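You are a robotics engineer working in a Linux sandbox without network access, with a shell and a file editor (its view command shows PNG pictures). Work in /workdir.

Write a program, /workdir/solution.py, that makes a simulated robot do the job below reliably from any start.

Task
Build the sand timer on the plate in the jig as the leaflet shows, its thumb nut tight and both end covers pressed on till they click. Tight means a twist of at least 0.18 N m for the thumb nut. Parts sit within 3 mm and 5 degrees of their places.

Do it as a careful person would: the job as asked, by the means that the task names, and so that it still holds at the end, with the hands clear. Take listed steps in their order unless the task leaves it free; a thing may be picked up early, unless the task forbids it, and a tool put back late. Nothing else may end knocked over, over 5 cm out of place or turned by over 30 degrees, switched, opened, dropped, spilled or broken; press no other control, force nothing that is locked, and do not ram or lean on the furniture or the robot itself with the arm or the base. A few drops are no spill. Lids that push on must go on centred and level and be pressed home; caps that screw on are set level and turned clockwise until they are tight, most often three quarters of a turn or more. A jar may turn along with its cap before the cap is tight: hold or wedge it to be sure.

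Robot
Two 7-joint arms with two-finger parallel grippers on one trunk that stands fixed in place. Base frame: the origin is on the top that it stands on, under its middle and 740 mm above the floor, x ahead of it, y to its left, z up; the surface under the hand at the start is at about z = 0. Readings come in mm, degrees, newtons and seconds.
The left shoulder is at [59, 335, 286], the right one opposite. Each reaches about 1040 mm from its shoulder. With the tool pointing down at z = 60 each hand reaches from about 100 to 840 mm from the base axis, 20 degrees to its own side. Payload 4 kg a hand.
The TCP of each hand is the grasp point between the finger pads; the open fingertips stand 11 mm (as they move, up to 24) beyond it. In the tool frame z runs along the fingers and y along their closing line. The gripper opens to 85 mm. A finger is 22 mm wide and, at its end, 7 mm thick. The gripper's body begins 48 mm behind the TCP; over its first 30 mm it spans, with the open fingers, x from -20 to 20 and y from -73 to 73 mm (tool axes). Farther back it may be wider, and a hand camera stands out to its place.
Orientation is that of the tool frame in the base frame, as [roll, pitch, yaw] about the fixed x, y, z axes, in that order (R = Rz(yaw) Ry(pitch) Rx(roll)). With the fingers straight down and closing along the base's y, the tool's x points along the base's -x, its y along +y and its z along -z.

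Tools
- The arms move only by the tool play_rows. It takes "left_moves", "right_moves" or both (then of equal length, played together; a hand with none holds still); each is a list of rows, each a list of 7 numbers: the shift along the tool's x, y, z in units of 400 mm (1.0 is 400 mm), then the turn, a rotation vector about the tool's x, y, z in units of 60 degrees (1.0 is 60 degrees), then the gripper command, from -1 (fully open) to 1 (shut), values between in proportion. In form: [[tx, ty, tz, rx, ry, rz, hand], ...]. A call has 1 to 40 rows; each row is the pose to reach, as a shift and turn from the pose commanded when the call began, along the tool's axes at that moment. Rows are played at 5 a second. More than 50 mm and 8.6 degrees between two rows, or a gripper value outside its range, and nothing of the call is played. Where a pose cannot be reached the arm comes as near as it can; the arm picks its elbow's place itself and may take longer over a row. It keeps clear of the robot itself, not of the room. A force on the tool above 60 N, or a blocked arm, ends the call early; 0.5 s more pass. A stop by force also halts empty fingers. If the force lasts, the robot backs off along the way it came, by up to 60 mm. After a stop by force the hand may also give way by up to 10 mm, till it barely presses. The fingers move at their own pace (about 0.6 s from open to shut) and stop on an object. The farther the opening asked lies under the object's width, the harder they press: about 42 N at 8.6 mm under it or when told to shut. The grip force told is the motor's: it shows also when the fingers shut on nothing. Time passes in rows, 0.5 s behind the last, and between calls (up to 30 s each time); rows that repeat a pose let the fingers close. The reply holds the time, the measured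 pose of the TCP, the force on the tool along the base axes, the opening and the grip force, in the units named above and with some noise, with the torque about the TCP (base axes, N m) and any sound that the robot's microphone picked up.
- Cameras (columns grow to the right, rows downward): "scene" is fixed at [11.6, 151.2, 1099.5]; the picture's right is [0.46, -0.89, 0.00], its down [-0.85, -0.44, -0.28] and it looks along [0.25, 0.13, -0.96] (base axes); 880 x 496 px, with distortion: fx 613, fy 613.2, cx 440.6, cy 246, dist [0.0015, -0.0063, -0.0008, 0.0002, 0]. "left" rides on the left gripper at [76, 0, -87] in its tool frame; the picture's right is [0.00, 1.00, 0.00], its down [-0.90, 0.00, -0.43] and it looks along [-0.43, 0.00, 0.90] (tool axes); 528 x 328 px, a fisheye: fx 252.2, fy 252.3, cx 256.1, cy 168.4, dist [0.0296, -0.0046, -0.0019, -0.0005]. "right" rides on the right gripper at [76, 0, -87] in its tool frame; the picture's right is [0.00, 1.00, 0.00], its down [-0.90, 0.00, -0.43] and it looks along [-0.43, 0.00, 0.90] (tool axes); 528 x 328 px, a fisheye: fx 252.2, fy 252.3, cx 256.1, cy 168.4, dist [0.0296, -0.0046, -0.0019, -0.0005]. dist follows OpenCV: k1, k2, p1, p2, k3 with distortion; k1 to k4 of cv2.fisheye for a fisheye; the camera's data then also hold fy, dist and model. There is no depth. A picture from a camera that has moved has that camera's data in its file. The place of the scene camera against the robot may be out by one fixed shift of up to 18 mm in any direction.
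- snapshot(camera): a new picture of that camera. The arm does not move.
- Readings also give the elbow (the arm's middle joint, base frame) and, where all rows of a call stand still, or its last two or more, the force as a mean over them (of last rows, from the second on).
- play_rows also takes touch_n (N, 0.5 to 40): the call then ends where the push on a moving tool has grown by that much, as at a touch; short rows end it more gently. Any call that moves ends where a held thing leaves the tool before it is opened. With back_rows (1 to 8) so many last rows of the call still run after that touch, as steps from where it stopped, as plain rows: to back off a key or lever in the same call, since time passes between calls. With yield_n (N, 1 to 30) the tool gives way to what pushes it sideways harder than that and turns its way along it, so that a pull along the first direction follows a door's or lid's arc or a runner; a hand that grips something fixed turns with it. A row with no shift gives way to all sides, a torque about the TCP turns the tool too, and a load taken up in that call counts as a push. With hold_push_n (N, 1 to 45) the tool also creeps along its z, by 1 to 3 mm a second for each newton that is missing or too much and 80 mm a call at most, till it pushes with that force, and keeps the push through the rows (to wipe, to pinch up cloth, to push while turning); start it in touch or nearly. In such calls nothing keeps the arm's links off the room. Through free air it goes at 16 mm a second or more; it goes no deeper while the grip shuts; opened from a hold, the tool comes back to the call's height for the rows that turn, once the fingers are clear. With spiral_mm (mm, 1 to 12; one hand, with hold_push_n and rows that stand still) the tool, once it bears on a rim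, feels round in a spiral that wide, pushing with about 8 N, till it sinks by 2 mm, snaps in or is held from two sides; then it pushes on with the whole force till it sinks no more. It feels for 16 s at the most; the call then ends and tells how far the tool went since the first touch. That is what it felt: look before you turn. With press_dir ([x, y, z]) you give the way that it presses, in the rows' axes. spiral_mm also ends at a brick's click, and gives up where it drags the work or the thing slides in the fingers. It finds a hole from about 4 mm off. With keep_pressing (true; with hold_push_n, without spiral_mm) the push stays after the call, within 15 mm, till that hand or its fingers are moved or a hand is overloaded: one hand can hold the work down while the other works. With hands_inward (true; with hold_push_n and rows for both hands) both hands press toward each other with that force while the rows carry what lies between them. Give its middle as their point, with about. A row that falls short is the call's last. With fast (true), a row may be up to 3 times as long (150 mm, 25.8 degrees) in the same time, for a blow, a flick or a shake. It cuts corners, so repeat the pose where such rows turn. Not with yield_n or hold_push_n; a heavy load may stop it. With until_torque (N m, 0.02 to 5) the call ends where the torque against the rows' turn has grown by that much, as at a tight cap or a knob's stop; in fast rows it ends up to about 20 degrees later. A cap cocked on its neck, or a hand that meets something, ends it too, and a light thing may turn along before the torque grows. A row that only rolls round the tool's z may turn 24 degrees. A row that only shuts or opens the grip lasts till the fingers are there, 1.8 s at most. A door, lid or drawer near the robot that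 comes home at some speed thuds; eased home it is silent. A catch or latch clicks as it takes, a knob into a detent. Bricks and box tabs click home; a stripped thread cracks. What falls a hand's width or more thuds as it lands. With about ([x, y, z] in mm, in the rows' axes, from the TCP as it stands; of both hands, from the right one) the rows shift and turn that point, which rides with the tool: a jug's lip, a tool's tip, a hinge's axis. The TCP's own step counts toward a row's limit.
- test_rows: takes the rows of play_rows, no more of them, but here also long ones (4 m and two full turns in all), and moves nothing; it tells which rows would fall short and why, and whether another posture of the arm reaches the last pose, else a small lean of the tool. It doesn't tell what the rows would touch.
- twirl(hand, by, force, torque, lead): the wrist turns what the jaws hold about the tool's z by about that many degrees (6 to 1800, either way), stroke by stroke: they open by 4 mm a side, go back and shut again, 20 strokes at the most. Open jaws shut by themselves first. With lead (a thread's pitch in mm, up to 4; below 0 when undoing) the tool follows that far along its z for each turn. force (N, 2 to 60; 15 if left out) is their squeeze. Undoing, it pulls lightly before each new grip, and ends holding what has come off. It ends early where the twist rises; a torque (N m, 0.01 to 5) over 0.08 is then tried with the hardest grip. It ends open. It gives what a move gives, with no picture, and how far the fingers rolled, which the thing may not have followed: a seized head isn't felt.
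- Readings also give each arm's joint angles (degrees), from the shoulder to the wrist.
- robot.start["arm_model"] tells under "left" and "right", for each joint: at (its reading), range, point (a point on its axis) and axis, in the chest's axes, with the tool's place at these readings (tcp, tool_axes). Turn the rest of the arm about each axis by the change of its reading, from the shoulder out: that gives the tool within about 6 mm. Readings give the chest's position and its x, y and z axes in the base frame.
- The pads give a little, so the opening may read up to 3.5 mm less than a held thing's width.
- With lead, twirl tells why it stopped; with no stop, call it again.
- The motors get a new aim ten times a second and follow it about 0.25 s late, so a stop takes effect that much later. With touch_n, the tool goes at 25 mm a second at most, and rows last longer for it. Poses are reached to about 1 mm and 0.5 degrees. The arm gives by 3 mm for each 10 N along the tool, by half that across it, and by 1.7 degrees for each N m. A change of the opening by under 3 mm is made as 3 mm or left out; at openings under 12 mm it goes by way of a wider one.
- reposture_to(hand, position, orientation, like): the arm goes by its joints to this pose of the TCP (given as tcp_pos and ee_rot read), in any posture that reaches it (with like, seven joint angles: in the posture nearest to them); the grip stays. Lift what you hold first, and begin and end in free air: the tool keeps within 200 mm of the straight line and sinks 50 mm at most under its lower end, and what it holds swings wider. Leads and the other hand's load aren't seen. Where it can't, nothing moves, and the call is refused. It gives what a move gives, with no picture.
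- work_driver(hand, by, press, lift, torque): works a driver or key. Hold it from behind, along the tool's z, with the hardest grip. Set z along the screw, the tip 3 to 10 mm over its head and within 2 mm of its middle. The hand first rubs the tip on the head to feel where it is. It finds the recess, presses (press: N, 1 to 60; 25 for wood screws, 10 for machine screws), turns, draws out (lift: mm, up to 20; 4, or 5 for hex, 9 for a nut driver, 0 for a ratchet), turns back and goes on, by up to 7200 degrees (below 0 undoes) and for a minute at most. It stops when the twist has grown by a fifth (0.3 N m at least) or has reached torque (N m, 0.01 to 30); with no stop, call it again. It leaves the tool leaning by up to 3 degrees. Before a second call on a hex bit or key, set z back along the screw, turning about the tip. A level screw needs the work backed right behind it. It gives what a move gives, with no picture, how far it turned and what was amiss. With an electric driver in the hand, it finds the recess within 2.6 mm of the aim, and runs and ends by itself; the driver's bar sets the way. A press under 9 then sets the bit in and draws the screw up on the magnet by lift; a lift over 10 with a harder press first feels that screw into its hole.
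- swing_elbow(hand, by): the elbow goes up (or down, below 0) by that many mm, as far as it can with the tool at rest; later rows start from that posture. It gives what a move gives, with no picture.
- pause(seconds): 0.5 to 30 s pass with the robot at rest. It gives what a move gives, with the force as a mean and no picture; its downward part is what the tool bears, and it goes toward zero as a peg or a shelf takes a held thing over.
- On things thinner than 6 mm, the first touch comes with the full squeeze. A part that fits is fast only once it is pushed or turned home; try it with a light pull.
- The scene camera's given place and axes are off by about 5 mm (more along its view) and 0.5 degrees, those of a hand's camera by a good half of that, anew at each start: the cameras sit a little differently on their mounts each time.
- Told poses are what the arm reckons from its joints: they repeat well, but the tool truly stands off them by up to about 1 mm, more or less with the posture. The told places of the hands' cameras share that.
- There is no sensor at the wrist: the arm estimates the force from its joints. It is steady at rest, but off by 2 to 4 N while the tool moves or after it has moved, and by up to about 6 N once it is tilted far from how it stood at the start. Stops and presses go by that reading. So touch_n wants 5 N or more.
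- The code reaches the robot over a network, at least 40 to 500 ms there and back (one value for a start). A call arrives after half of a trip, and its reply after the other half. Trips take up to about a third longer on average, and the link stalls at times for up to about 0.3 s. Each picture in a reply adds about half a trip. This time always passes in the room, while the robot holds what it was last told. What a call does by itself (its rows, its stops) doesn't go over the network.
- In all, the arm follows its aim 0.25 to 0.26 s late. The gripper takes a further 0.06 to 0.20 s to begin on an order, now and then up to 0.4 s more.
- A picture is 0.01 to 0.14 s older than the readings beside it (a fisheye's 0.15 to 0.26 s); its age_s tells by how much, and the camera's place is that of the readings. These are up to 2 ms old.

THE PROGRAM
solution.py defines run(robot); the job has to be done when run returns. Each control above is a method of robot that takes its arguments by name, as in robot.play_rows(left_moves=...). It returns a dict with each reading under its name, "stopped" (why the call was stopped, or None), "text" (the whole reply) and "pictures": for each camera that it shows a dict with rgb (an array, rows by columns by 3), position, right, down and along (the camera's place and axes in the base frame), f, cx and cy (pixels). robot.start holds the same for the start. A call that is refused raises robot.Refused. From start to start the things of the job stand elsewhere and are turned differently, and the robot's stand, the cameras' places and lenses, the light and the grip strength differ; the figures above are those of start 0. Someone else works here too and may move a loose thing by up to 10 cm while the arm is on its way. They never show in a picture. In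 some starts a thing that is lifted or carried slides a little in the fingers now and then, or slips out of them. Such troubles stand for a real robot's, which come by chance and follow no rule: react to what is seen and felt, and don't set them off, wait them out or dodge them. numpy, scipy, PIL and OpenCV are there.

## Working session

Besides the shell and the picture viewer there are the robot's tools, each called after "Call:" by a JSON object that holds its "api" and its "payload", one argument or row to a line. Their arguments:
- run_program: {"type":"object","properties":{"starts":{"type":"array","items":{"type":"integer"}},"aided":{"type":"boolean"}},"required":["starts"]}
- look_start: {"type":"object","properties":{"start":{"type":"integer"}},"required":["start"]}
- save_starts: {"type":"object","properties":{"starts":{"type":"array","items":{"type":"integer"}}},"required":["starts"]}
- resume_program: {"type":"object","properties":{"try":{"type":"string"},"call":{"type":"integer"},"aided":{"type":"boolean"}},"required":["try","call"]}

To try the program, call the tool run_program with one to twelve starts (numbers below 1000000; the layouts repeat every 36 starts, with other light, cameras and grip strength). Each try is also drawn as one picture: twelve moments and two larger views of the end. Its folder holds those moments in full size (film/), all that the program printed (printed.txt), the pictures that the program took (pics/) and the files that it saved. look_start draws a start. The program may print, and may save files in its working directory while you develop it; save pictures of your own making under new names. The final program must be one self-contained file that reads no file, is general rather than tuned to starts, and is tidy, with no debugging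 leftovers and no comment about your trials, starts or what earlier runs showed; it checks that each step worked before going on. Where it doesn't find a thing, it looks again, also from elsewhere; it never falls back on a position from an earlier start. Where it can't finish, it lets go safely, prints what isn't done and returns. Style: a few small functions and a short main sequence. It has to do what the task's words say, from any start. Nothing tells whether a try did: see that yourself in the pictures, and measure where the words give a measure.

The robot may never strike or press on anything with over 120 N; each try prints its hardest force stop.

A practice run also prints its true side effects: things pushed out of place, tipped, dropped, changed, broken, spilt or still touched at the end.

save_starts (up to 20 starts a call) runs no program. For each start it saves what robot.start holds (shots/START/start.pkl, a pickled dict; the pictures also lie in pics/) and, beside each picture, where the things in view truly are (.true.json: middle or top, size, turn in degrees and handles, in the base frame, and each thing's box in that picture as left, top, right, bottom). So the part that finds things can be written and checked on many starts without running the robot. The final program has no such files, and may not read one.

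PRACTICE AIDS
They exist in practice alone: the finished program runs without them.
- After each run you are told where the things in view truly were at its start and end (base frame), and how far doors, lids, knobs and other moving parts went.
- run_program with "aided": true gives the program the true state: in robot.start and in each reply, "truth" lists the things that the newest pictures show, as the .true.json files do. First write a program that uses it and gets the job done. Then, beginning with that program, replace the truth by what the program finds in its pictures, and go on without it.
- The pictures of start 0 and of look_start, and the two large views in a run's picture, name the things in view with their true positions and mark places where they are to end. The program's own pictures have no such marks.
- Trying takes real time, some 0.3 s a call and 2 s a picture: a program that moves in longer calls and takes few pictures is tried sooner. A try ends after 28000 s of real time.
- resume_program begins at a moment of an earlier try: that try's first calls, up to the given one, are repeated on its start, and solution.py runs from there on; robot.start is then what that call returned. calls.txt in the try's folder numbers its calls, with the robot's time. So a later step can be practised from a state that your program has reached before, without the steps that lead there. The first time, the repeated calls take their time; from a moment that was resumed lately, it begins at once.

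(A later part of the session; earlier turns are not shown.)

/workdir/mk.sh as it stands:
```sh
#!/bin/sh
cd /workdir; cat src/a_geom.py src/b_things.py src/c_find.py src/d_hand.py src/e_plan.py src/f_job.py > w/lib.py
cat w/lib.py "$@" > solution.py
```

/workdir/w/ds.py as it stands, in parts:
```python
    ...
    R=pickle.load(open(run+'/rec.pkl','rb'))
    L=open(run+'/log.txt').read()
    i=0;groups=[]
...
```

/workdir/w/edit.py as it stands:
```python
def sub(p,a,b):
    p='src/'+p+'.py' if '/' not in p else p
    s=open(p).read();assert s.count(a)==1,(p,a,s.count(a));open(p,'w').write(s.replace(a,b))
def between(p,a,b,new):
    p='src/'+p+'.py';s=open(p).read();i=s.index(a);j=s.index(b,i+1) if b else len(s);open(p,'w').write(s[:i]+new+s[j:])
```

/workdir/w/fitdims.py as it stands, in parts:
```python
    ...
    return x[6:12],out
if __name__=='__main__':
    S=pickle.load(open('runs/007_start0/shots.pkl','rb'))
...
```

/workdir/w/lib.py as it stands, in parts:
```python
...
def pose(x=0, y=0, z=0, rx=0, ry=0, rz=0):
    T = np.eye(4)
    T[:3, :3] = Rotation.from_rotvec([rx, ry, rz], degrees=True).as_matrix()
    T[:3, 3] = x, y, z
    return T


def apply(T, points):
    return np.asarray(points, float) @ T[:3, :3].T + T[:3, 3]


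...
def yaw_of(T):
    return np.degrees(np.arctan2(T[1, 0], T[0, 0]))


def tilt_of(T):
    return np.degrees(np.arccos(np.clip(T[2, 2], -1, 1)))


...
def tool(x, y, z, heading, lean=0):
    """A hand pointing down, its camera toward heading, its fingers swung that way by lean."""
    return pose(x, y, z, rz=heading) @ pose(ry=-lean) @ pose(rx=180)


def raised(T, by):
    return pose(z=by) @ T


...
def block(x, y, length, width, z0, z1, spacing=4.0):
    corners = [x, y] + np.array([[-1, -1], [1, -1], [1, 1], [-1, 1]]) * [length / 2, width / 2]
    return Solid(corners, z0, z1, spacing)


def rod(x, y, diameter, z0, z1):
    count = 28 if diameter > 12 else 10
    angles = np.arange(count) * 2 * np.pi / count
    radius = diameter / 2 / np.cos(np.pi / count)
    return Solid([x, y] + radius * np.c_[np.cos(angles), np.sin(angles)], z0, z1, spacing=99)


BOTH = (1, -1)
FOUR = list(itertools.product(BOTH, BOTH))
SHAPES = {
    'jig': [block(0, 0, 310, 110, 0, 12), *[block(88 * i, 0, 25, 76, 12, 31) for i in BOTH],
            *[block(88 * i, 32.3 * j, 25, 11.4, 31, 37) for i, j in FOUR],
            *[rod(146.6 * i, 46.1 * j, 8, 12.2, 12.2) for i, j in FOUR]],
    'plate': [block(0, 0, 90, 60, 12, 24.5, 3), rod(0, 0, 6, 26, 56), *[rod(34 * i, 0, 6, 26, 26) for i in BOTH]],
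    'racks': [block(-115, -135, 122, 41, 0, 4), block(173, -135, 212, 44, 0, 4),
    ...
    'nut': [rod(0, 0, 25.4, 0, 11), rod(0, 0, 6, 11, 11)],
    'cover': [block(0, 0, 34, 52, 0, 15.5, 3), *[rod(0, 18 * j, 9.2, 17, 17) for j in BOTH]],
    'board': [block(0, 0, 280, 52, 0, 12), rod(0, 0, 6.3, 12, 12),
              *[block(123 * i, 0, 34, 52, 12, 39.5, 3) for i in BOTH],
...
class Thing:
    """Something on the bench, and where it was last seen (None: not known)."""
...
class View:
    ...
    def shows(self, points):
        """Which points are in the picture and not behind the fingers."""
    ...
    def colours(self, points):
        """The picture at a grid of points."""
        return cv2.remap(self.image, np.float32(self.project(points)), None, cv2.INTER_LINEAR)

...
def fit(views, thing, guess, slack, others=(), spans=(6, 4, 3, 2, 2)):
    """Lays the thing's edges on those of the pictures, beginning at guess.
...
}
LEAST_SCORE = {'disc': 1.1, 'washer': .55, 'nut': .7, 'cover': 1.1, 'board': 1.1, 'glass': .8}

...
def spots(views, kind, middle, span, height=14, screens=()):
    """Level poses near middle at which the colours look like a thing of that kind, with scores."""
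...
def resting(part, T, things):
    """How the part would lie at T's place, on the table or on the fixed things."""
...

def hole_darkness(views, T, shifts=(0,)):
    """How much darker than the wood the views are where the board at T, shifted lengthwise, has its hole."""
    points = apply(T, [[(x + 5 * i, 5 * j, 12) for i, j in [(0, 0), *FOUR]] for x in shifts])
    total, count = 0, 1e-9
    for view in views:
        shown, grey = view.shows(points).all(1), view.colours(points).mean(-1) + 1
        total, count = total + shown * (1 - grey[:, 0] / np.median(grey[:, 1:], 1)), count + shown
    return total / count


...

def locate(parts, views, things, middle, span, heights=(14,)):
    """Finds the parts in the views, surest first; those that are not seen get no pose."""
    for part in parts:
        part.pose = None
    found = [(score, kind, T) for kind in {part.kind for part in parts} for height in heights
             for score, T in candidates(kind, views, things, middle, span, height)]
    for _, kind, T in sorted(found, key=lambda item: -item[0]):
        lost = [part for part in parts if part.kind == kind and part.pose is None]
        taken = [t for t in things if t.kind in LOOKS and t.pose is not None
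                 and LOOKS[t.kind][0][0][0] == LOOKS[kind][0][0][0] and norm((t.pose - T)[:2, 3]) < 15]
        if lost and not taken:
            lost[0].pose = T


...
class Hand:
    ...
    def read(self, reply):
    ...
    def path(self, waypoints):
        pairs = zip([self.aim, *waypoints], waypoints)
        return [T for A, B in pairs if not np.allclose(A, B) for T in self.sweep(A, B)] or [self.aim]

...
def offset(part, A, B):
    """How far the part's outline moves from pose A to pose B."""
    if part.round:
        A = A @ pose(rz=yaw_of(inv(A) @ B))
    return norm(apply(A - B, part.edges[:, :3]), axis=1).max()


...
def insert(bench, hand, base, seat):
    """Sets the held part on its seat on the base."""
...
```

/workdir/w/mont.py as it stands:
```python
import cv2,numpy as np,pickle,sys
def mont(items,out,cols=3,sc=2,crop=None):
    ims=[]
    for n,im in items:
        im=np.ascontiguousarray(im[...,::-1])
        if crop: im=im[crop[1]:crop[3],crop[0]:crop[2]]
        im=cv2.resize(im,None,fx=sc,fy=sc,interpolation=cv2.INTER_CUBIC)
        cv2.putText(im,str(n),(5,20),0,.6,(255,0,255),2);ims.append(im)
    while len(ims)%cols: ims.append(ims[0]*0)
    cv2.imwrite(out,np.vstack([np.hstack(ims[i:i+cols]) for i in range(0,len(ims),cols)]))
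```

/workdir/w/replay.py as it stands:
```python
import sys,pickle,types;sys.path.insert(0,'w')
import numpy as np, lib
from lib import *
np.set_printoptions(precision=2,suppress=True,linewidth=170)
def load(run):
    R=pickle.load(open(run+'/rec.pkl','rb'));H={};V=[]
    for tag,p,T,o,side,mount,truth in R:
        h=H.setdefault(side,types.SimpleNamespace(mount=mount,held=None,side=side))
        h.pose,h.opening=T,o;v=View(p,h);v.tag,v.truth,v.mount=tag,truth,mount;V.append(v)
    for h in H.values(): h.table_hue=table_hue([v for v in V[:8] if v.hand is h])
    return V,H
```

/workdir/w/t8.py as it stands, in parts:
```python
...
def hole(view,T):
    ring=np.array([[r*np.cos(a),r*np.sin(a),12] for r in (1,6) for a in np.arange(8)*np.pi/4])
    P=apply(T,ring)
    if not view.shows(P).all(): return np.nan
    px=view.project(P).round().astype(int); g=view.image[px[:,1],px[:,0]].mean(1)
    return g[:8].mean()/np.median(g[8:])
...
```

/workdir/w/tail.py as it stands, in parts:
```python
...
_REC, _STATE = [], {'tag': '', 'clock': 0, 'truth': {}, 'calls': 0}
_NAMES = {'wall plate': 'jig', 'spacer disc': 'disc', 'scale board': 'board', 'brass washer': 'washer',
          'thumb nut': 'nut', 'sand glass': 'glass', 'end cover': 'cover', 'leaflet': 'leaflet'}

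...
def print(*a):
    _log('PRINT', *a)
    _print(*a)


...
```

View /workdir/w/a.png

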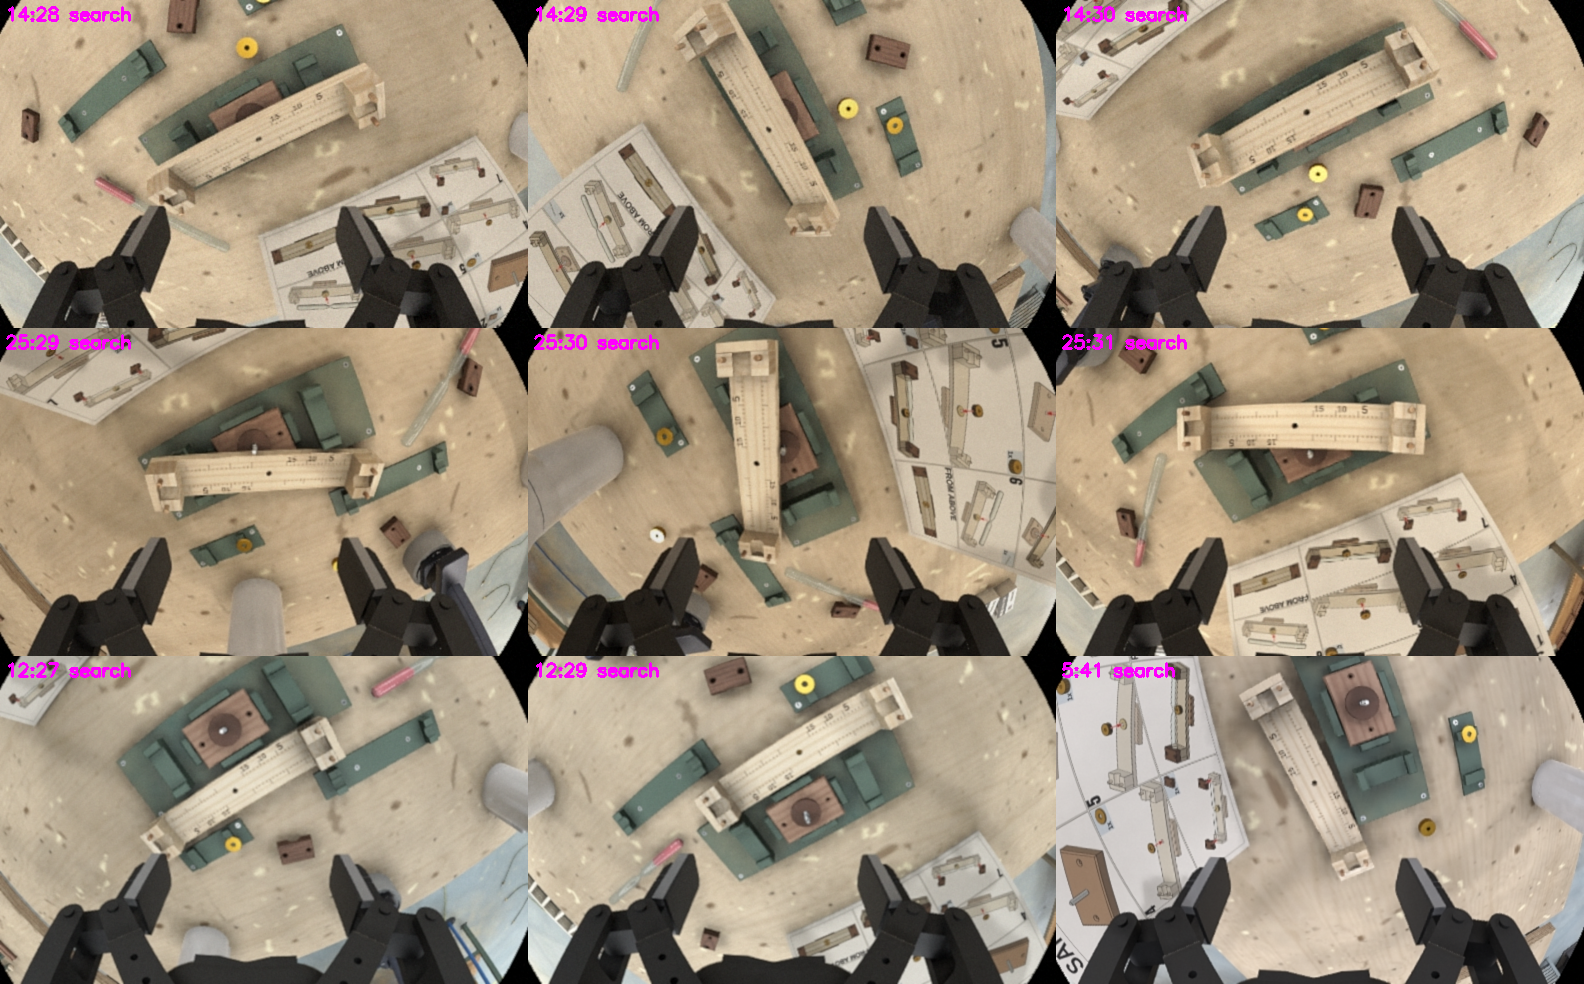

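```bash
cd /workdir && cat > w/t11.py <<'E'
from replay import *
from mont import mont
items=[]
for run,i,lie in (('024_start20',124,pose(z=17,rx=180)),('024_start20',86,pose(z=17,rx=180)),('024_start8',90,pose(-8.5,0,17,ry=90)),('024_start20',81,np.eye(4))):
    V,H=load('runs/'+run);v=V[i];v.hand.mount=v.mount
    cs=[t for t in v.truth if t['name']=='end cover']
    t=min(cs,key=lambda t:norm(np.array(t['centre'][:2])-v.tool[:2,3]));print(t)
    best=None;part=Thing('cover')
    for yaw in range(0,360,15):
        T,s,_=fit([V[i-1],v],part,pose(*t['centre'][:2],rz=yaw)@lie,[3,3,3,1,1,5] if i!=90 else [3,3,3,5,1,1])
        if best is None or s>best[1]: best=T,s
    T,s=best;print(s,T[:3,3],tilt_of(T))
    if i==90 and (inv(T)@v.camera)[2,3]<0: pass
    z=17 if i in(90,81) else 0
    if i==90 and (inv(T)@v.camera)[2,3]<0: z=0
    g=np.dstack(np.meshgrid(np.arange(-25,25,.1),np.arange(-32,32,.1),[z],indexing='ij'))
    im=np.uint8(np.clip(v.colours(apply(T,g))*1.8,0,255)).copy()
    for y in (-26,-18,-9,0,9,18,26): im[:30,int((y+32)*10)]=(0,255,0)
    for x in (-17,0,17): im[int((x+25)*10),:30]=(0,255,0)
    items.append((f'{run} {i}',im))
mont(items,'w/a.png',cols=2,sc=1)
E
cd w && cd .. && OMP_NUM_THREADS=1 python3 w/t11.py
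```

```text
{'name': 'end cover', 'centre': [247.0, -251.0, 9.0], 'size': [34.0, 52.0, 17.0], 'yaw': -89.0, 'tilt': 180, 'foot_top_z': [0.0, 17.0]}
0.8155698553990509 [ 246.89 -251.08   17.19] 179.79057807628385
{'name': 'end cover', 'centre': [179.0, -134.0, 9.0], 'size': [34.0, 52.0, 17.0], 'yaw': 169.0, 'tilt': 180, 'foot_top_z': [0.0, 17.0]}
0.8389959488429276 [ 177.51 -134.91   17.79] 179.85838072440657
{'name': 'end cover', 'centre': [171.0, 90.0, 9.0], 'size': [34.0, 52.0, 17.0], 'yaw': 0.0, 'tilt': 0, 'foot_top_z': [0.0, 17.0]}
0.4615851690917661 [178.35  90.38  16.31] 89.74167211445857
{'name': 'end cover', 'centre': [206.0, -114.0, 120.0], 'size': [34.0, 52.0, 17.0], 'yaw': 90.0, 'tilt': 0, 'foot_top_z': [111.0, 129.0]}
0.3835908973893375 [ 205.34 -113.18   -0.45] 0.047758313384400446
```

View /workdir/w/a.png

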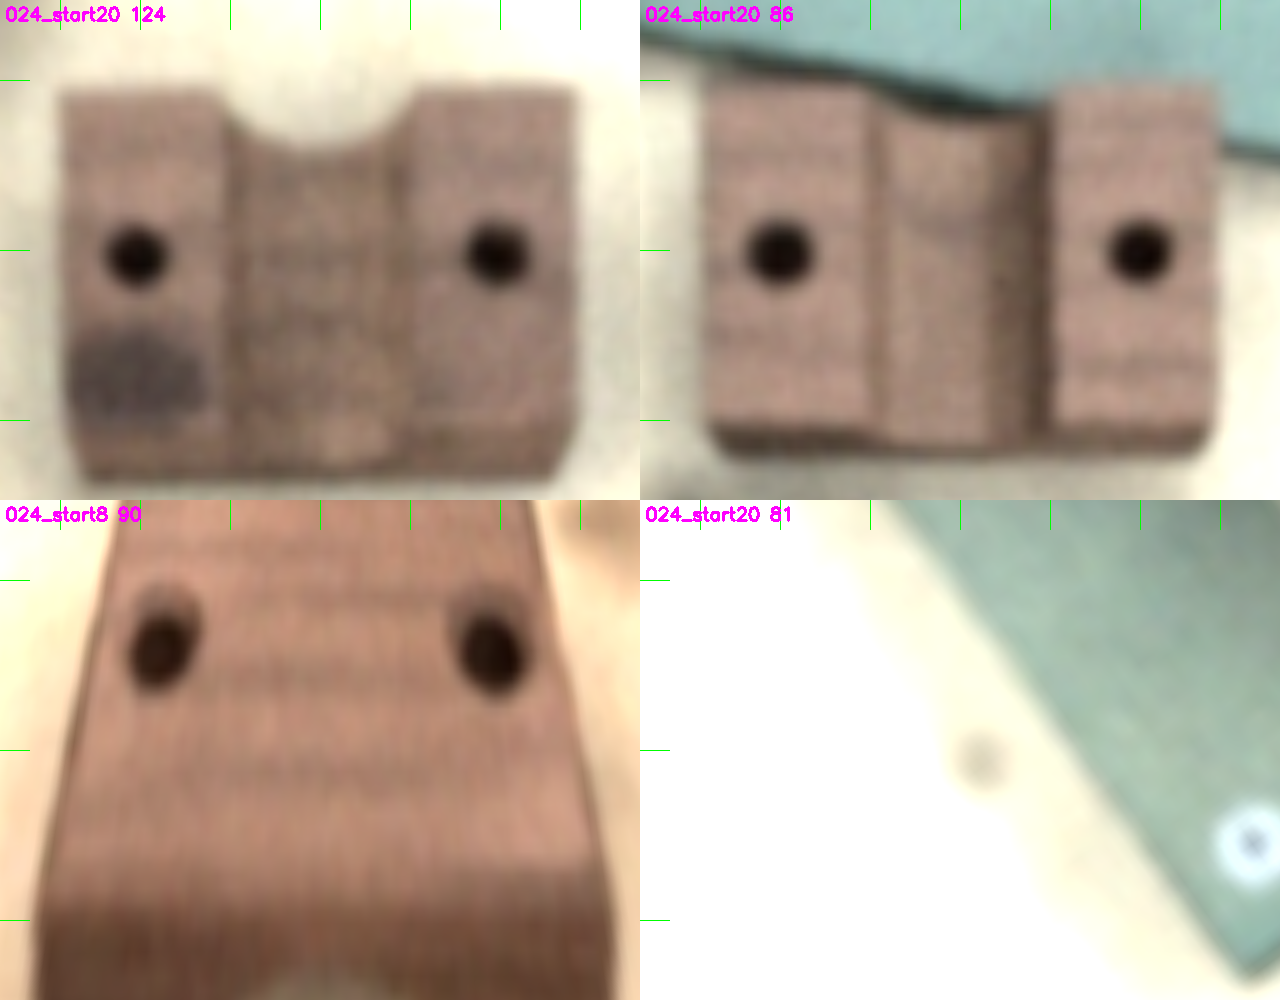

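```bash
cd /workdir && cp -r src src_025 && OMP_NUM_THREADS=1 python3 - <<'E'
import sys;sys.path.insert(0,'w')
from edit import *
sub('a_geom',"""    'cover': [block(0, 0, 34, 52, 0, 15.5, 3), *[rod(0, 18 * j, 9.2, 17, 17) for j in BOTH]],
""","""    'cover': [block(0, 0, 34, 52, 0, 15.5, 3), *[rod(0, 18 * j, 9.2, 17, 17) for j in BOTH],
              *[rod(0, 18 * j, 6, -.1, -.1) for j in BOTH], *[block(0, 9.3 * j, 28, .2, -.1, -.1) for j in BOTH]],
""")
between('c_find','def hole_darkness','def locate','''def hole_darkness(views, T, shifts=((0, 0, 0),)):
    """How much darker than the wood the views are where the board at T, so shifted, has its hole."""
    points = apply(T, np.array(shifts)[:, None] + [(5 * i, 5 * j, 12) for i, j in [(0, 0), *FOUR]])
    total, count = 0, 1e-9
    for view in views:
        shown, grey = view.shows(points).all(1), view.colours(points).mean(-1) + 1
        total, count = total + shown * (1 - grey[:, 0] / np.median(grey[:, 1:], 1)), count + shown
    return total / count


def on_hole(views, T, across=(0,), upward=(0,)):
    """The board's pose T, shifted to where the views show its hole best."""
    shifts = list(itertools.product(np.arange(-60, 61, 1.5), across, upward))
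    return T @ pose(*shifts[hole_darkness(views, T, shifts).argmax()])


def tumbled(views, part, T):
    """Guesses at how a part may have come to lie after a fall, if it would lie upright at T."""
    if part.kind == 'board':
        T = on_hole(views, pose(*T[:2, 3], rz=yaw_of(T)), range(-20, 21, 2), range(0, 70, 4))
        return [T @ pose(z=12, rx=roll, ry=pitch) @ pose(z=-12) for roll in range(-30, 31, 15) for pitch in range(-16, 17, 8)]
    turns = [pose(rz=yaw) @ turn for turn in TUMBLES.get(part.kind, ()) for yaw in range(0, 180, 30)]
    return [T] + [T @ lying(part, turn) for turn in turns]


def lying(part, turn):
    """The pose of the part, so turned, over the spot on which it lies."""
    points = apply(turn, part.edges[:, :3])
    return pose(*-(points.min(0) + points.max(0) * [1, 1, 0]) / [2, 2, 1]) @ turn


def candidates(part, views, things, middle, span, height):
    """Poses within span of middle at which the views show such a part, each with a score."""
    screens = [t for t in things if t.kind == 'leaflet']

    def refined(T, loose=False):
        slack = [6, 6, 4, 8, 8, 8] if loose else [6, 6, .5, .1, .1, 4]
        T, share, _ = fit(views, part, T, slack, things, (8, 6, 4, 3, 2) if loose else (6, 4, 3, 2))
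        return T, share + (hole_darkness(views, T)[0] / 2 if part.kind == 'board' else 0) - .03 * loose
    for T, score in itertools.islice(spots(views, part.kind, middle, span, height, screens), 5):
        fits = [refined(resting(part, T, things))]
        if part.kind == 'board':
            fits.append(refined(resting(part, on_hole(views, fits[0][0]), things)))
        if part.searches and part.kind != 'glass':
            fits += [refined(U, True) for U in tumbled(views, part, resting(part, T, things))]
        yield from ((share + score, T) for T, share in fits if share + score > LEAST_SCORE[part.kind])


''')
sub('c_find',"""    found = [(score, kind, T) for kind in {part.kind for part in parts} for height in heights
             for score, T in candidates(kind, views, things, middle, span, height)]
""","""    kinds = {part.kind: part for part in sorted(parts, key=lambda part: part.searches)}
    found = [(score, kind, T) for kind, part in kinds.items() for height in heights
             for score, T in candidates(part, views, things, middle, span, height)]
""")
sub('c_find',"LEAST_SCORE = {","TUMBLES = {'nut': [pose(ry=90)], 'cover': [pose(ry=90), pose(rx=90), pose(rx=180)]}\nLEAST_SCORE = {")
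E
./mk.sh w/tail.py; cat w/edit.py; cat > w/t12.py <<'E'
"""locator on recorded local searches: t12.py kind [runs...]"""
from replay import *
import re,glob,time
NAMES={'jig':'wall plate','disc':'spacer disc','board':'scale board','washer':'brass washer','nut':'thumb nut','glass':'sand glass','cover':'end cover','leaflet':'leaflet'}
SEAT={'disc':26,'board':32,'washer':44,'nut':47,'glass':71}
def scene(V,i,kind):
    things=[Thing(k) for k in [*SHAPES,'cover']]
    get=lambda k:next(t for t in things if t.kind==k)
    get('robot').pose=np.eye(4)
    tr={}
    for v in V[:12]:
        for t in v.truth or []: tr.setdefault(t['name'],t)
    j=tr['wall plate'];J=pose(*j['centre'][:2],rz=j['yaw']);l=tr['leaflet']
    if apply(inv(J),l['centre'])[1]<0: J=J@pose(rz=180)
    for k in('jig','plate','racks'): get(k).pose=J
    get('leaflet').pose=pose(*l['centre'][:2],rz=l['yaw'])
    order=['disc','board','washer','nut','glass','cover']
    for k in order[:order.index(kind)]:
        get(k).pose,get(k).fixed=raised(J,SEAT[k]),True
    return things,get(kind)
def cases(kind,runs=None):
    for run in sorted(glob.glob('runs/0*_start*')):
        if int(run[5:8])<18 or runs and not any(r in run for r in runs): continue
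        try: L=open(run+'/log.txt').read()
        except: continue
        if 'SEARCH '+kind not in L: continue
        V,H=load(run)
        calls=re.findall(r'SEARCH (\w+)|#(\d+)',L);last=0;seen=set();done=[]
        for k,n in calls:
            if n: last=int(n);continue
            i=next((i for i in range(last,len(V)) if V[i].tag=='search' and V[i-1].tag!='search'),None)
            if i is None or i in seen: continue
            seen.add(i)
            if k!=kind or len({v.hand.side for v in V[i:i+3]})>1 or V[i].tool[2,3]==380 or abs(V[i].tool[2,3]-380)<2 and abs(V[i+1].tool[2,3]-380)<2: continue
            vs=V[i:i+3]
            for v in vs: v.hand.mount=v.mount
            mid=np.mean([apply(v.tool,[0,0,v.tool[2,3]/-v.tool[2,2]]) for v in vs],0)
            ts=[t for v in vs for t in v.truth or [] if t['name']==NAMES[kind]]
            if not ts: continue
            t=min(ts,key=lambda t:norm(np.array(t['centre'][:2])-mid[:2]))
            if (t['centre'],t['tilt']) in done: continue
            done.append((t['centre'],t['tilt']))
            yield run,i,V,vs,mid,t,ts
CEN={'disc':3,'board':25,'washer':1.5,'nut':5.5,'glass':0,'cover':8.5}
if __name__=='__main__':
  kind=sys.argv[1]
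  for run,i,V,vs,mid,t,ts in cases(kind,sys.argv[2:]):
    things,part=scene(V,i,kind);part.searches=1;t0=time.time()
    found=sorted([c for h in(14,55) for c in candidates(part,vs,things,mid,200,h)],key=lambda c:-c[0])
    if not found: print(run[5:],i,'NONE',t['centre'],t['tilt']);continue
    s,T=found[0];c=apply(T,[0,0,CEN[kind]])
    t=min(ts,key=lambda t:norm(c-t['centre']));e=c-t['centre']
    dt=abs(tilt_of(T)-t['tilt'])
    if part.round: dt=min(dt,abs(180-tilt_of(T)-t['tilt']))
    other=next((s2 for s2,U in found if norm(apply(U,[0,0,CEN[kind]])-c)<30 and (offset(part,T,U)>5 and offset(part,T@pose(rz=180),U)>5) and not(part.round and abs(U[:3,2]@T[:3,2])>.95 and norm(apply(U,[0,0,CEN[kind]])-c)<4)),0)
    print(run[5:],i,f"true t{t['tilt']} z{t['centre'][2]:.0f} est t{tilt_of(T):.0f} err",e.round(1),f's {s:.2f} next {other:.2f} {time.time()-t0:.0f}s','BAD' if norm(e)>4 or dt>8 and kind!='glass' else '',flush=True)
E
(OMP_NUM_THREADS=1 timeout 560 python3 w/t12.py board > w/o1.txt 2>&1 &  OMP_NUM_THREADS=1 timeout 560 python3 w/t12.py cover > w/o2.txt 2>&1; wait); cat w/o1.txt w/o2.txt
```

```text
def sub(p,a,b):
    p='src/'+p+'.py' if '/' not in p else p
    s=open(p).read();assert s.count(a)==1,(p,a,s.count(a));open(p,'w').write(s.replace(a,b))
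def between(p,a,b,new):
    p='src/'+p+'.py';s=open(p).read();i=s.index(a);j=s.index(b,i+1) if b else len(s);open(p,'w').write(s[:i]+new+s[j:])
018_start21 22 true t0 z25 est t0 err [-0.2  0.6 -0.9] s 2.00 next 1.85 33s 
020_start14 27 true t0 z25 est t0 err [-0.2 -0.  -0.2] s 1.95 next 1.76 32s 
020_start24 25 true t0 z25 est t0 err [ 0.1  0.5 -0.7] s 1.97 next 1.57 31s 
020_start25 22 true t0 z25 est t0 err [-0.3 -0.5 -0.1] s 1.52 next 1.21 29s 
020_start26 22 true t0 z25 est t0 err [ 0.3  0.1 -0.9] s 2.04 next 1.72 28s 
020_start26 36 true t0 z25 est t0 err [-0.1  0.3 -0.7] s 2.05 next 1.70 35s 
020_start31 22 true t0 z25 est t0 err [ 0.8 -0.3 -0.3] s 1.93 next 1.68 34s 
023_start14 28 true t29 z74 est t29 err [-0.9 -0.3 -0.6] s 1.64 next 1.28 36s 
023_start25 29 true t14 z52 est t14 err [0.3 0.4 1.4] s 1.83 next 1.50 35s 
023_start26 22 true t0 z25 est t0 err [ 0.3 -0.2 -0.2] s 1.99 next 1.71 34s 
023_start26 27 true t0 z25 est t0 err [ 0.  -0.3 -0.3] s 2.06 next 1.73 36s 
023_start30 22 true t0 z25 est t0 err [-0.2  0.4  0.2] s 1.93 next 1.59 37s 
023_start33 28 true t0 z25 est t0 err [-0.6 -0.3 -0.3] s 1.99 next 1.71 36s 
024_start11 46 true t0 z25 est t0 err [ 0.8  0.8 -0.1] s 2.01 next 1.71 36s 
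024_start11 51 true t0 z25 est t0 err [ 1.   0.1 -0.3] s 1.98 next 1.72 37s 
024_start11 56 true t0 z25 est t0 err [ 0.5  0.5 -0.2] s 2.00 next 1.84 36s 
018_start23 56 true t0 z9 est t2 err [-0.4  0.7  1.6] s 1.60 next 1.51 8s 
024_start0 66 true t0 z9 est t3 err [ 0.8  0.7 -0.5] s 1.50 next 1.46 6s 
024_start0 71 true t180 z9 est t178 err [-0.4  0.1 -0.6] s 1.53 next 1.34 8s 
024_start0 99 true t180 z9 est t179 err [ 0.1  0.6 -0.9] s 1.58 next 1.44 9s 
024_start0 104 true t0 z9 est t0 err [-0.1  0.6 -0.4] s 1.57 next 1.53 9s 
024_start0 109 true t0 z9 est t3 err [0.  0.4 0.3] s 1.51 next 1.49 7s 
024_start1 80 true t0 z9 est t0 err [-0.3 -0.2 -0.3] s 1.60 next 1.51 7s 
024_start1 85 true t0 z9 est t0 err [-0.3 -0.4 -0.4] s 1.57 next 1.49 8s 
024_start1 96 true t0 z9 est t0 err [-0.1  0.6 -0.4] s 1.68 next 1.61 9s 
024_start1 101 true t0 z9 est t3 err [ 0.   0.2 -0.4] s 1.60 next 1.55 9s 
024_start19 82 true t0 z9 est t177 err [0.7 1.2 0.4] s 1.38 next 1.36 8s BAD
024_start19 99 true t178 z14 est t177 err [ 0.4 -0.3  1.1] s 1.53 next 1.34 10s 
024_start19 104 true t170 z13 est t171 err [ 0.5 -0.4  0.4] s 1.51 next 1.34 9s 
024_start19 120 true t0 z9 est t0 err [ 0.5 -0.2 -0.3] s 1.28 next 1.27 8s 
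024_start2 67 true t0 z9 est t0 err [-0.4  0.1 -0.4] s 1.53 next 1.50 6s 
024_start2 72 true t0 z9 est t0 err [-0.6  0.3 -0.5] s 1.53 next 1.50 5s 
024_start2 83 true t0 z9 est t0 err [ 0.7  1.7 -0.3] s 1.57 next 1.48 6s 
024_start2 88 true t0 z9 est t0 err [ 0.5 -1.  -0.4] s 1.59 next 1.49 6s 
024_start20 82 true t180 z9 est t178 err [-0.5 -1.3  0.5] s 1.50 next 1.37 10s 
024_start20 87 true t0 z9 est t0 err [-0.4 -1.1 -0.3] s 1.40 next 1.36 9s 
024_start20 115 true t0 z9 est t0 err [-1.1 -0.7 -0.3] s 1.57 next 1.50 11s 
024_start20 125 true t180 z9 est t179 err [ 0.  -1.   0.8] s 1.38 next 1.24 9s 
024_start20 139 NONE [131.0, 9.0, 9.0] 180
024_start3 61 true t0 z9 est t177 err [ 0.1  0.2 -2.1] s 1.49 next 1.48 7s BAD
024_start3 66 true t0 z9 est t3 err [ 0.6  0.8 -0.9] s 1.40 next 1.36 7s 
024_start3 80 true t0 z9 est t0 err [ 0.7 -0.3  1.5] s 1.55 next 1.50 7s 
024_start3 86 true t159 z14 est t160 err [-0.  -0.2  1.4] s 1.38 next 1.19 7s 
024_start31 101 true t0 z9 est t3 err [-0.2  0.8  0.8] s 1.53 next 1.47 10s 
024_start31 106 true t0 z9 est t0 err [-0.1  0.8 -0.3] s 1.53 next 1.45 11s 
024_start31 117 true t0 z9 est t2 err [-0.9  0.5  0.2] s 1.49 next 1.42 11s 
024_start31 122 true t0 z81 est t5 err [ 0.1 -0.3  0.9] s 1.22 next 1.16 8s 
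024_start8 86 NONE [436.0, 49.0, 17.0] 90
024_start8 91 true t0 z9 est t0 err [-0.9 -0.5 -0.5] s 1.52 next 1.47 9s 
024_start8 99 true t0 z9 est t6 err [-0.4 -0.1  0.7] s 1.49 next 1.41 9s 
```

```bash
cd /workdir && OMP_NUM_THREADS=1 python3 - <<'E'
import sys;sys.path.insert(0,'w')
from edit import *
sub('c_find'," - .03 * loose"," - .02 * loose - tilt_of(T) / 2500")
E
./mk.sh w/tail.py; cat > w/t13.py <<'E'
from t12 import *
import lib
lib.LEAST_SCORE['cover']=0
for run,i,V,vs,mid,t,ts in cases('cover',['024_start8']):
    if i!=86: continue
    things,part=scene(V,i,'cover');part.searches=1
    for h in (14,55): print([(T[:2,3].round(),round(float(s),2)) for T,s in itertools.islice(spots(vs,'cover',mid,200,h,[]),5)])
    found=sorted([c for h in(14,) for c in candidates(part,vs,things,mid,200,h)],key=lambda c:-c[0])
    for s,T in found[:8]: print(round(s,2),apply(T,[0,0,8.5]),tilt_of(T),yaw_of(T))
E
(for k in nut washer disc; do OMP_NUM_THREADS=1 timeout 560 python3 w/t12.py $k; done > w/o1.txt 2>&1 &  (OMP_NUM_THREADS=1 python3 w/t13.py; OMP_NUM_THREADS=1 timeout 500 python3 w/t12.py board 024_start11 024_start12 024_start22 024_start5) > w/o2.txt 2>&1; wait); cat w/o1.txt w/o2.txt
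```

```text
020_start28 37 true t0 z6 est t0 err [-0.2 -0.1 -0.5] s 1.85 next 1.44 1s 
023_start33 45 true t0 z6 est t0 err [-0.1  0.4 -0.5] s 1.80 next 1.37 2s 
024_start0 34 true t0 z6 est t0 err [ 0.1  0.5 -0.5] s 1.73 next 1.37 2s 
024_start0 39 true t0 z6 est t0 err [ 0.2  0.7 -0.5] s 1.76 next 1.33 1s 
024_start1 35 true t180 z6 est t0 err [ 0.1 -0.1 -0.5] s 1.84 next 1.43 2s 
024_start1 40 true t90 z13 est t101 err [-2.5 -0.4  0.9] s 1.27 next 1.18 2s BAD
024_start19 44 true t0 z6 est t7 err [-1.2  1.   0.2] s 1.71 next 1.31 1s 
024_start19 49 true t0 z6 est t0 err [-0.1  1.2 -0.5] s 1.45 next 1.14 2s 
024_start19 55 true t0 z6 est t0 err [-0.4  1.  -0.6] s 1.65 next 1.18 2s 
024_start2 34 true t0 z6 est t0 err [-0.6  0.2 -0.5] s 1.68 next 1.30 2s 
024_start2 40 true t0 z49 est t0 err [ 0.1 -0.3  0.8] s 1.75 next 1.33 1s 
024_start20 49 true t0 z6 est t3 err [1.5 0.7 1.3] s 1.50 next 1.19 1s 
024_start20 54 true t0 z6 est t4 err [ 0.3 -0.6  1.3] s 1.58 next 1.16 2s 
024_start3 34 true t0 z6 est t0 err [ 0.8  0.7 -0.5] s 1.67 next 1.30 1s 
024_start31 48 true t19 z9 est t13 err [-0.2  0.9 -1.2] s 1.67 next 1.25 2s 
024_start31 66 true t90 z13 est t90 err [-0.7  0.  -0.2] s 1.43 next 1.26 2s 
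024_start31 84 true t90 z13 est t11 err [155.6  17.3 -11.2] s 1.35 next 1.29 2s BAD
024_start8 53 true t0 z6 est t0 err [-0.2  0.5 -0.5] s 1.72 next 1.39 2s 
024_start8 58 true t0 z6 est t0 err [-0.5 -0.1 -0.4] s 1.72 next 1.35 2s 
025_start36 34 true t90 z13 est t98 err [-1.2 -0.7 -0.1] s 1.20 next 1.11 1s 
025_start45 47 true t0 z6 est t0 err [-0.4  0.4 -0.4] s 1.68 next 1.27 1s 
020_start25 33 true t180 z2 est t0 err [-0.2  0.1 -0.5] s 1.40 next 0.63 1s 
020_start25 63 true t180 z2 est t0 err [-0.7  0.6 -0.5] s 1.57 next 0.90 0s 
020_start26 47 true t0 z15 est t0 err [-0.   0.5 -0.4] s 1.83 next 0.71 1s 
020_start26 52 true t90 z-728 est t6 err [1799.9  128.4  739.5] s 1.72 next 1.30 0s BAD
020_start32 28 true t0 z2 est t6 err [0.1 0.2 0. ] s 1.45 next 0.66 0s 
020_start32 33 true t0 z2 est t0 err [-0.5  0.  -0.5] s 1.73 next 0.56 0s 
020_start32 48 true t0 z2 est t0 err [-0.4  0.4 -0.6] s 1.74 next 0.56 0s 
020_start32 53 true t0 z2 est t0 err [-0.2  0.2 -0.6] s 1.71 next 0.62 0s 
024_start19 28 true t25 z11 est t1 err [-1.   1.3 -2.5] s 1.59 next 0.67 0s BAD
024_start20 29 true t0 z2 est t4 err [-0.7  0.2  0.2] s 1.53 next 0.00 0s 
024_start20 34 true t0 z2 est t0 err [-0.2 -0.2 -0.5] s 1.47 next 0.60 0s 
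024_start20 39 true t0 z2 est t0 err [-0.8 -0.  -0.5] s 1.60 next 0.66 0s 
024_start20 44 true t0 z2 est t0 err [-1.1 -0.5 -0.5] s 1.58 next 0.70 0s 
024_start31 28 true t0 z15 est t2 err [-0.4  0.3  0.6] s 1.79 next 0.76 1s 
024_start31 33 true t0 z14 est t0 err [-0.9  0.5 -0.5] s 1.79 next 0.74 1s 
024_start8 30 true t0 z46 est t7 err [-176.2  -31.7  -37.6] s 1.62 next 1.29 1s BAD
024_start8 37 true t180 z2 est t4 err [1.9 1.2 2.8] s 1.51 next 0.82 1s 
023_start25 17 true t180 z3 est t5 err [-0.6  0.5 -0.1] s 1.46 next 0.00 1s 
023_start33 17 true t0 z29 est t3 err [-1.  -0.1 -0.8] s 1.44 next 0.00 1s 
024_start11 16 true t0 z16 est t0 err [-0.2 -0.2 -0. ] s 1.57 next 0.00 1s 
024_start11 22 true t180 z3 est t0 err [-0.4 -0.2  0. ] s 1.62 next 0.00 1s 
024_start11 35 true t180 z3 est t0 err [ 0.1 -0.1  0. ] s 1.63 next 0.00 1s 
024_start22 16 true t0 z3 est t0 err [ 0.5 -0.1 -0. ] s 1.60 next 0.00 1s 
024_start22 21 true t0 z3 est t0 err [ 0.4  0.3 -0. ] s 1.62 next 0.00 1s 
024_start5 18 true t0 z29 est t0 err [-183.9  -20.9  -26. ] s 1.13 next 1.12 1s BAD
024_start5 23 true t0 z29 est t4 err [-183.5  -21.2  -24.9] s 1.11 next 0.00 1s BAD
[(array([435.,  48.]), 0.37), (array([457.,  60.]), 0.17), (array([423.,  26.]), 0.15), (array([435.,  74.]), 0.14)]
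[(array([437.,  48.]), 0.29), (array([459.,  60.]), 0.13)]
1.03 [436.17  49.21  17.14] 90.89020717531567 -40.81936436394668
0.95 [435.61  49.47  16.41] 89.63490803219291 -173.74560376805567
0.93 [430.81  42.98  12.24] 90.4219871954433 -134.05163068215288
0.86 [434.11  45.42  15.47] 92.33040545129307 -129.93134969755144
0.82 [433.49  51.86  23.47] 87.93875907309678 153.28092119990492
0.8 [435.02  49.81  10.99] 3.59619361482265 118.7444590920803
0.8 [432.27  47.3   17.41] 82.77879130997391 -114.00577047110642
0.8 [435.41  49.57   8.48] 0.00016042540853612042 116.42371157182565
024_start11 46 true t0 z25 est t0 err [ 0.8  0.8 -0.1] s 2.02 next 1.72 34s 
024_start11 51 true t0 z25 est t0 err [ 0.9  0.2 -0.4] s 1.98 next 1.73 34s 
024_start11 56 true t0 z25 est t0 err [ 0.5  0.5 -0.2] s 2.01 next 1.85 29s 
024_start11 61 true t17 z32 est t17 err [ 1.3 -0.5 -0.3] s 2.00 next 1.76 34s 
024_start12 22 true t0 z25 est t0 err [-0.  -0.7 -0.6] s 1.91 next 1.67 27s 
024_start12 27 true t2 z37 est t2 err [-0.4  0.1 -0.4] s 1.86 next 1.58 34s 
024_start22 37 true t0 z25 est t1 err [-0.5  0.8  0.3] s 1.78 next 1.47 31s 
024_start22 42 true t0 z25 est t0 err [-0.6  0.1  0.2] s 1.92 next 1.77 36s 
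024_start22 47 true t0 z25 est t1 err [-0.3  0.7 -0.5] s 1.93 next 1.75 36s 
024_start22 52 true t0 z25 est t0 err [-1.1  0.3 -0.2] s 1.95 next 1.61 36s 
024_start22 57 true t179 z26 est t0 err [-0.9  1.2 37.3] s 2.02 next 1.86 36s BAD
024_start5 36 true t0 z25 est t0 err [ 0.  -0.1  0.1] s 2.02 next 1.79 30s 
024_start5 41 true t0 z25 est t0 err [ 0.4  0.8 -0.1] s 1.95 next 1.70 34s 
```

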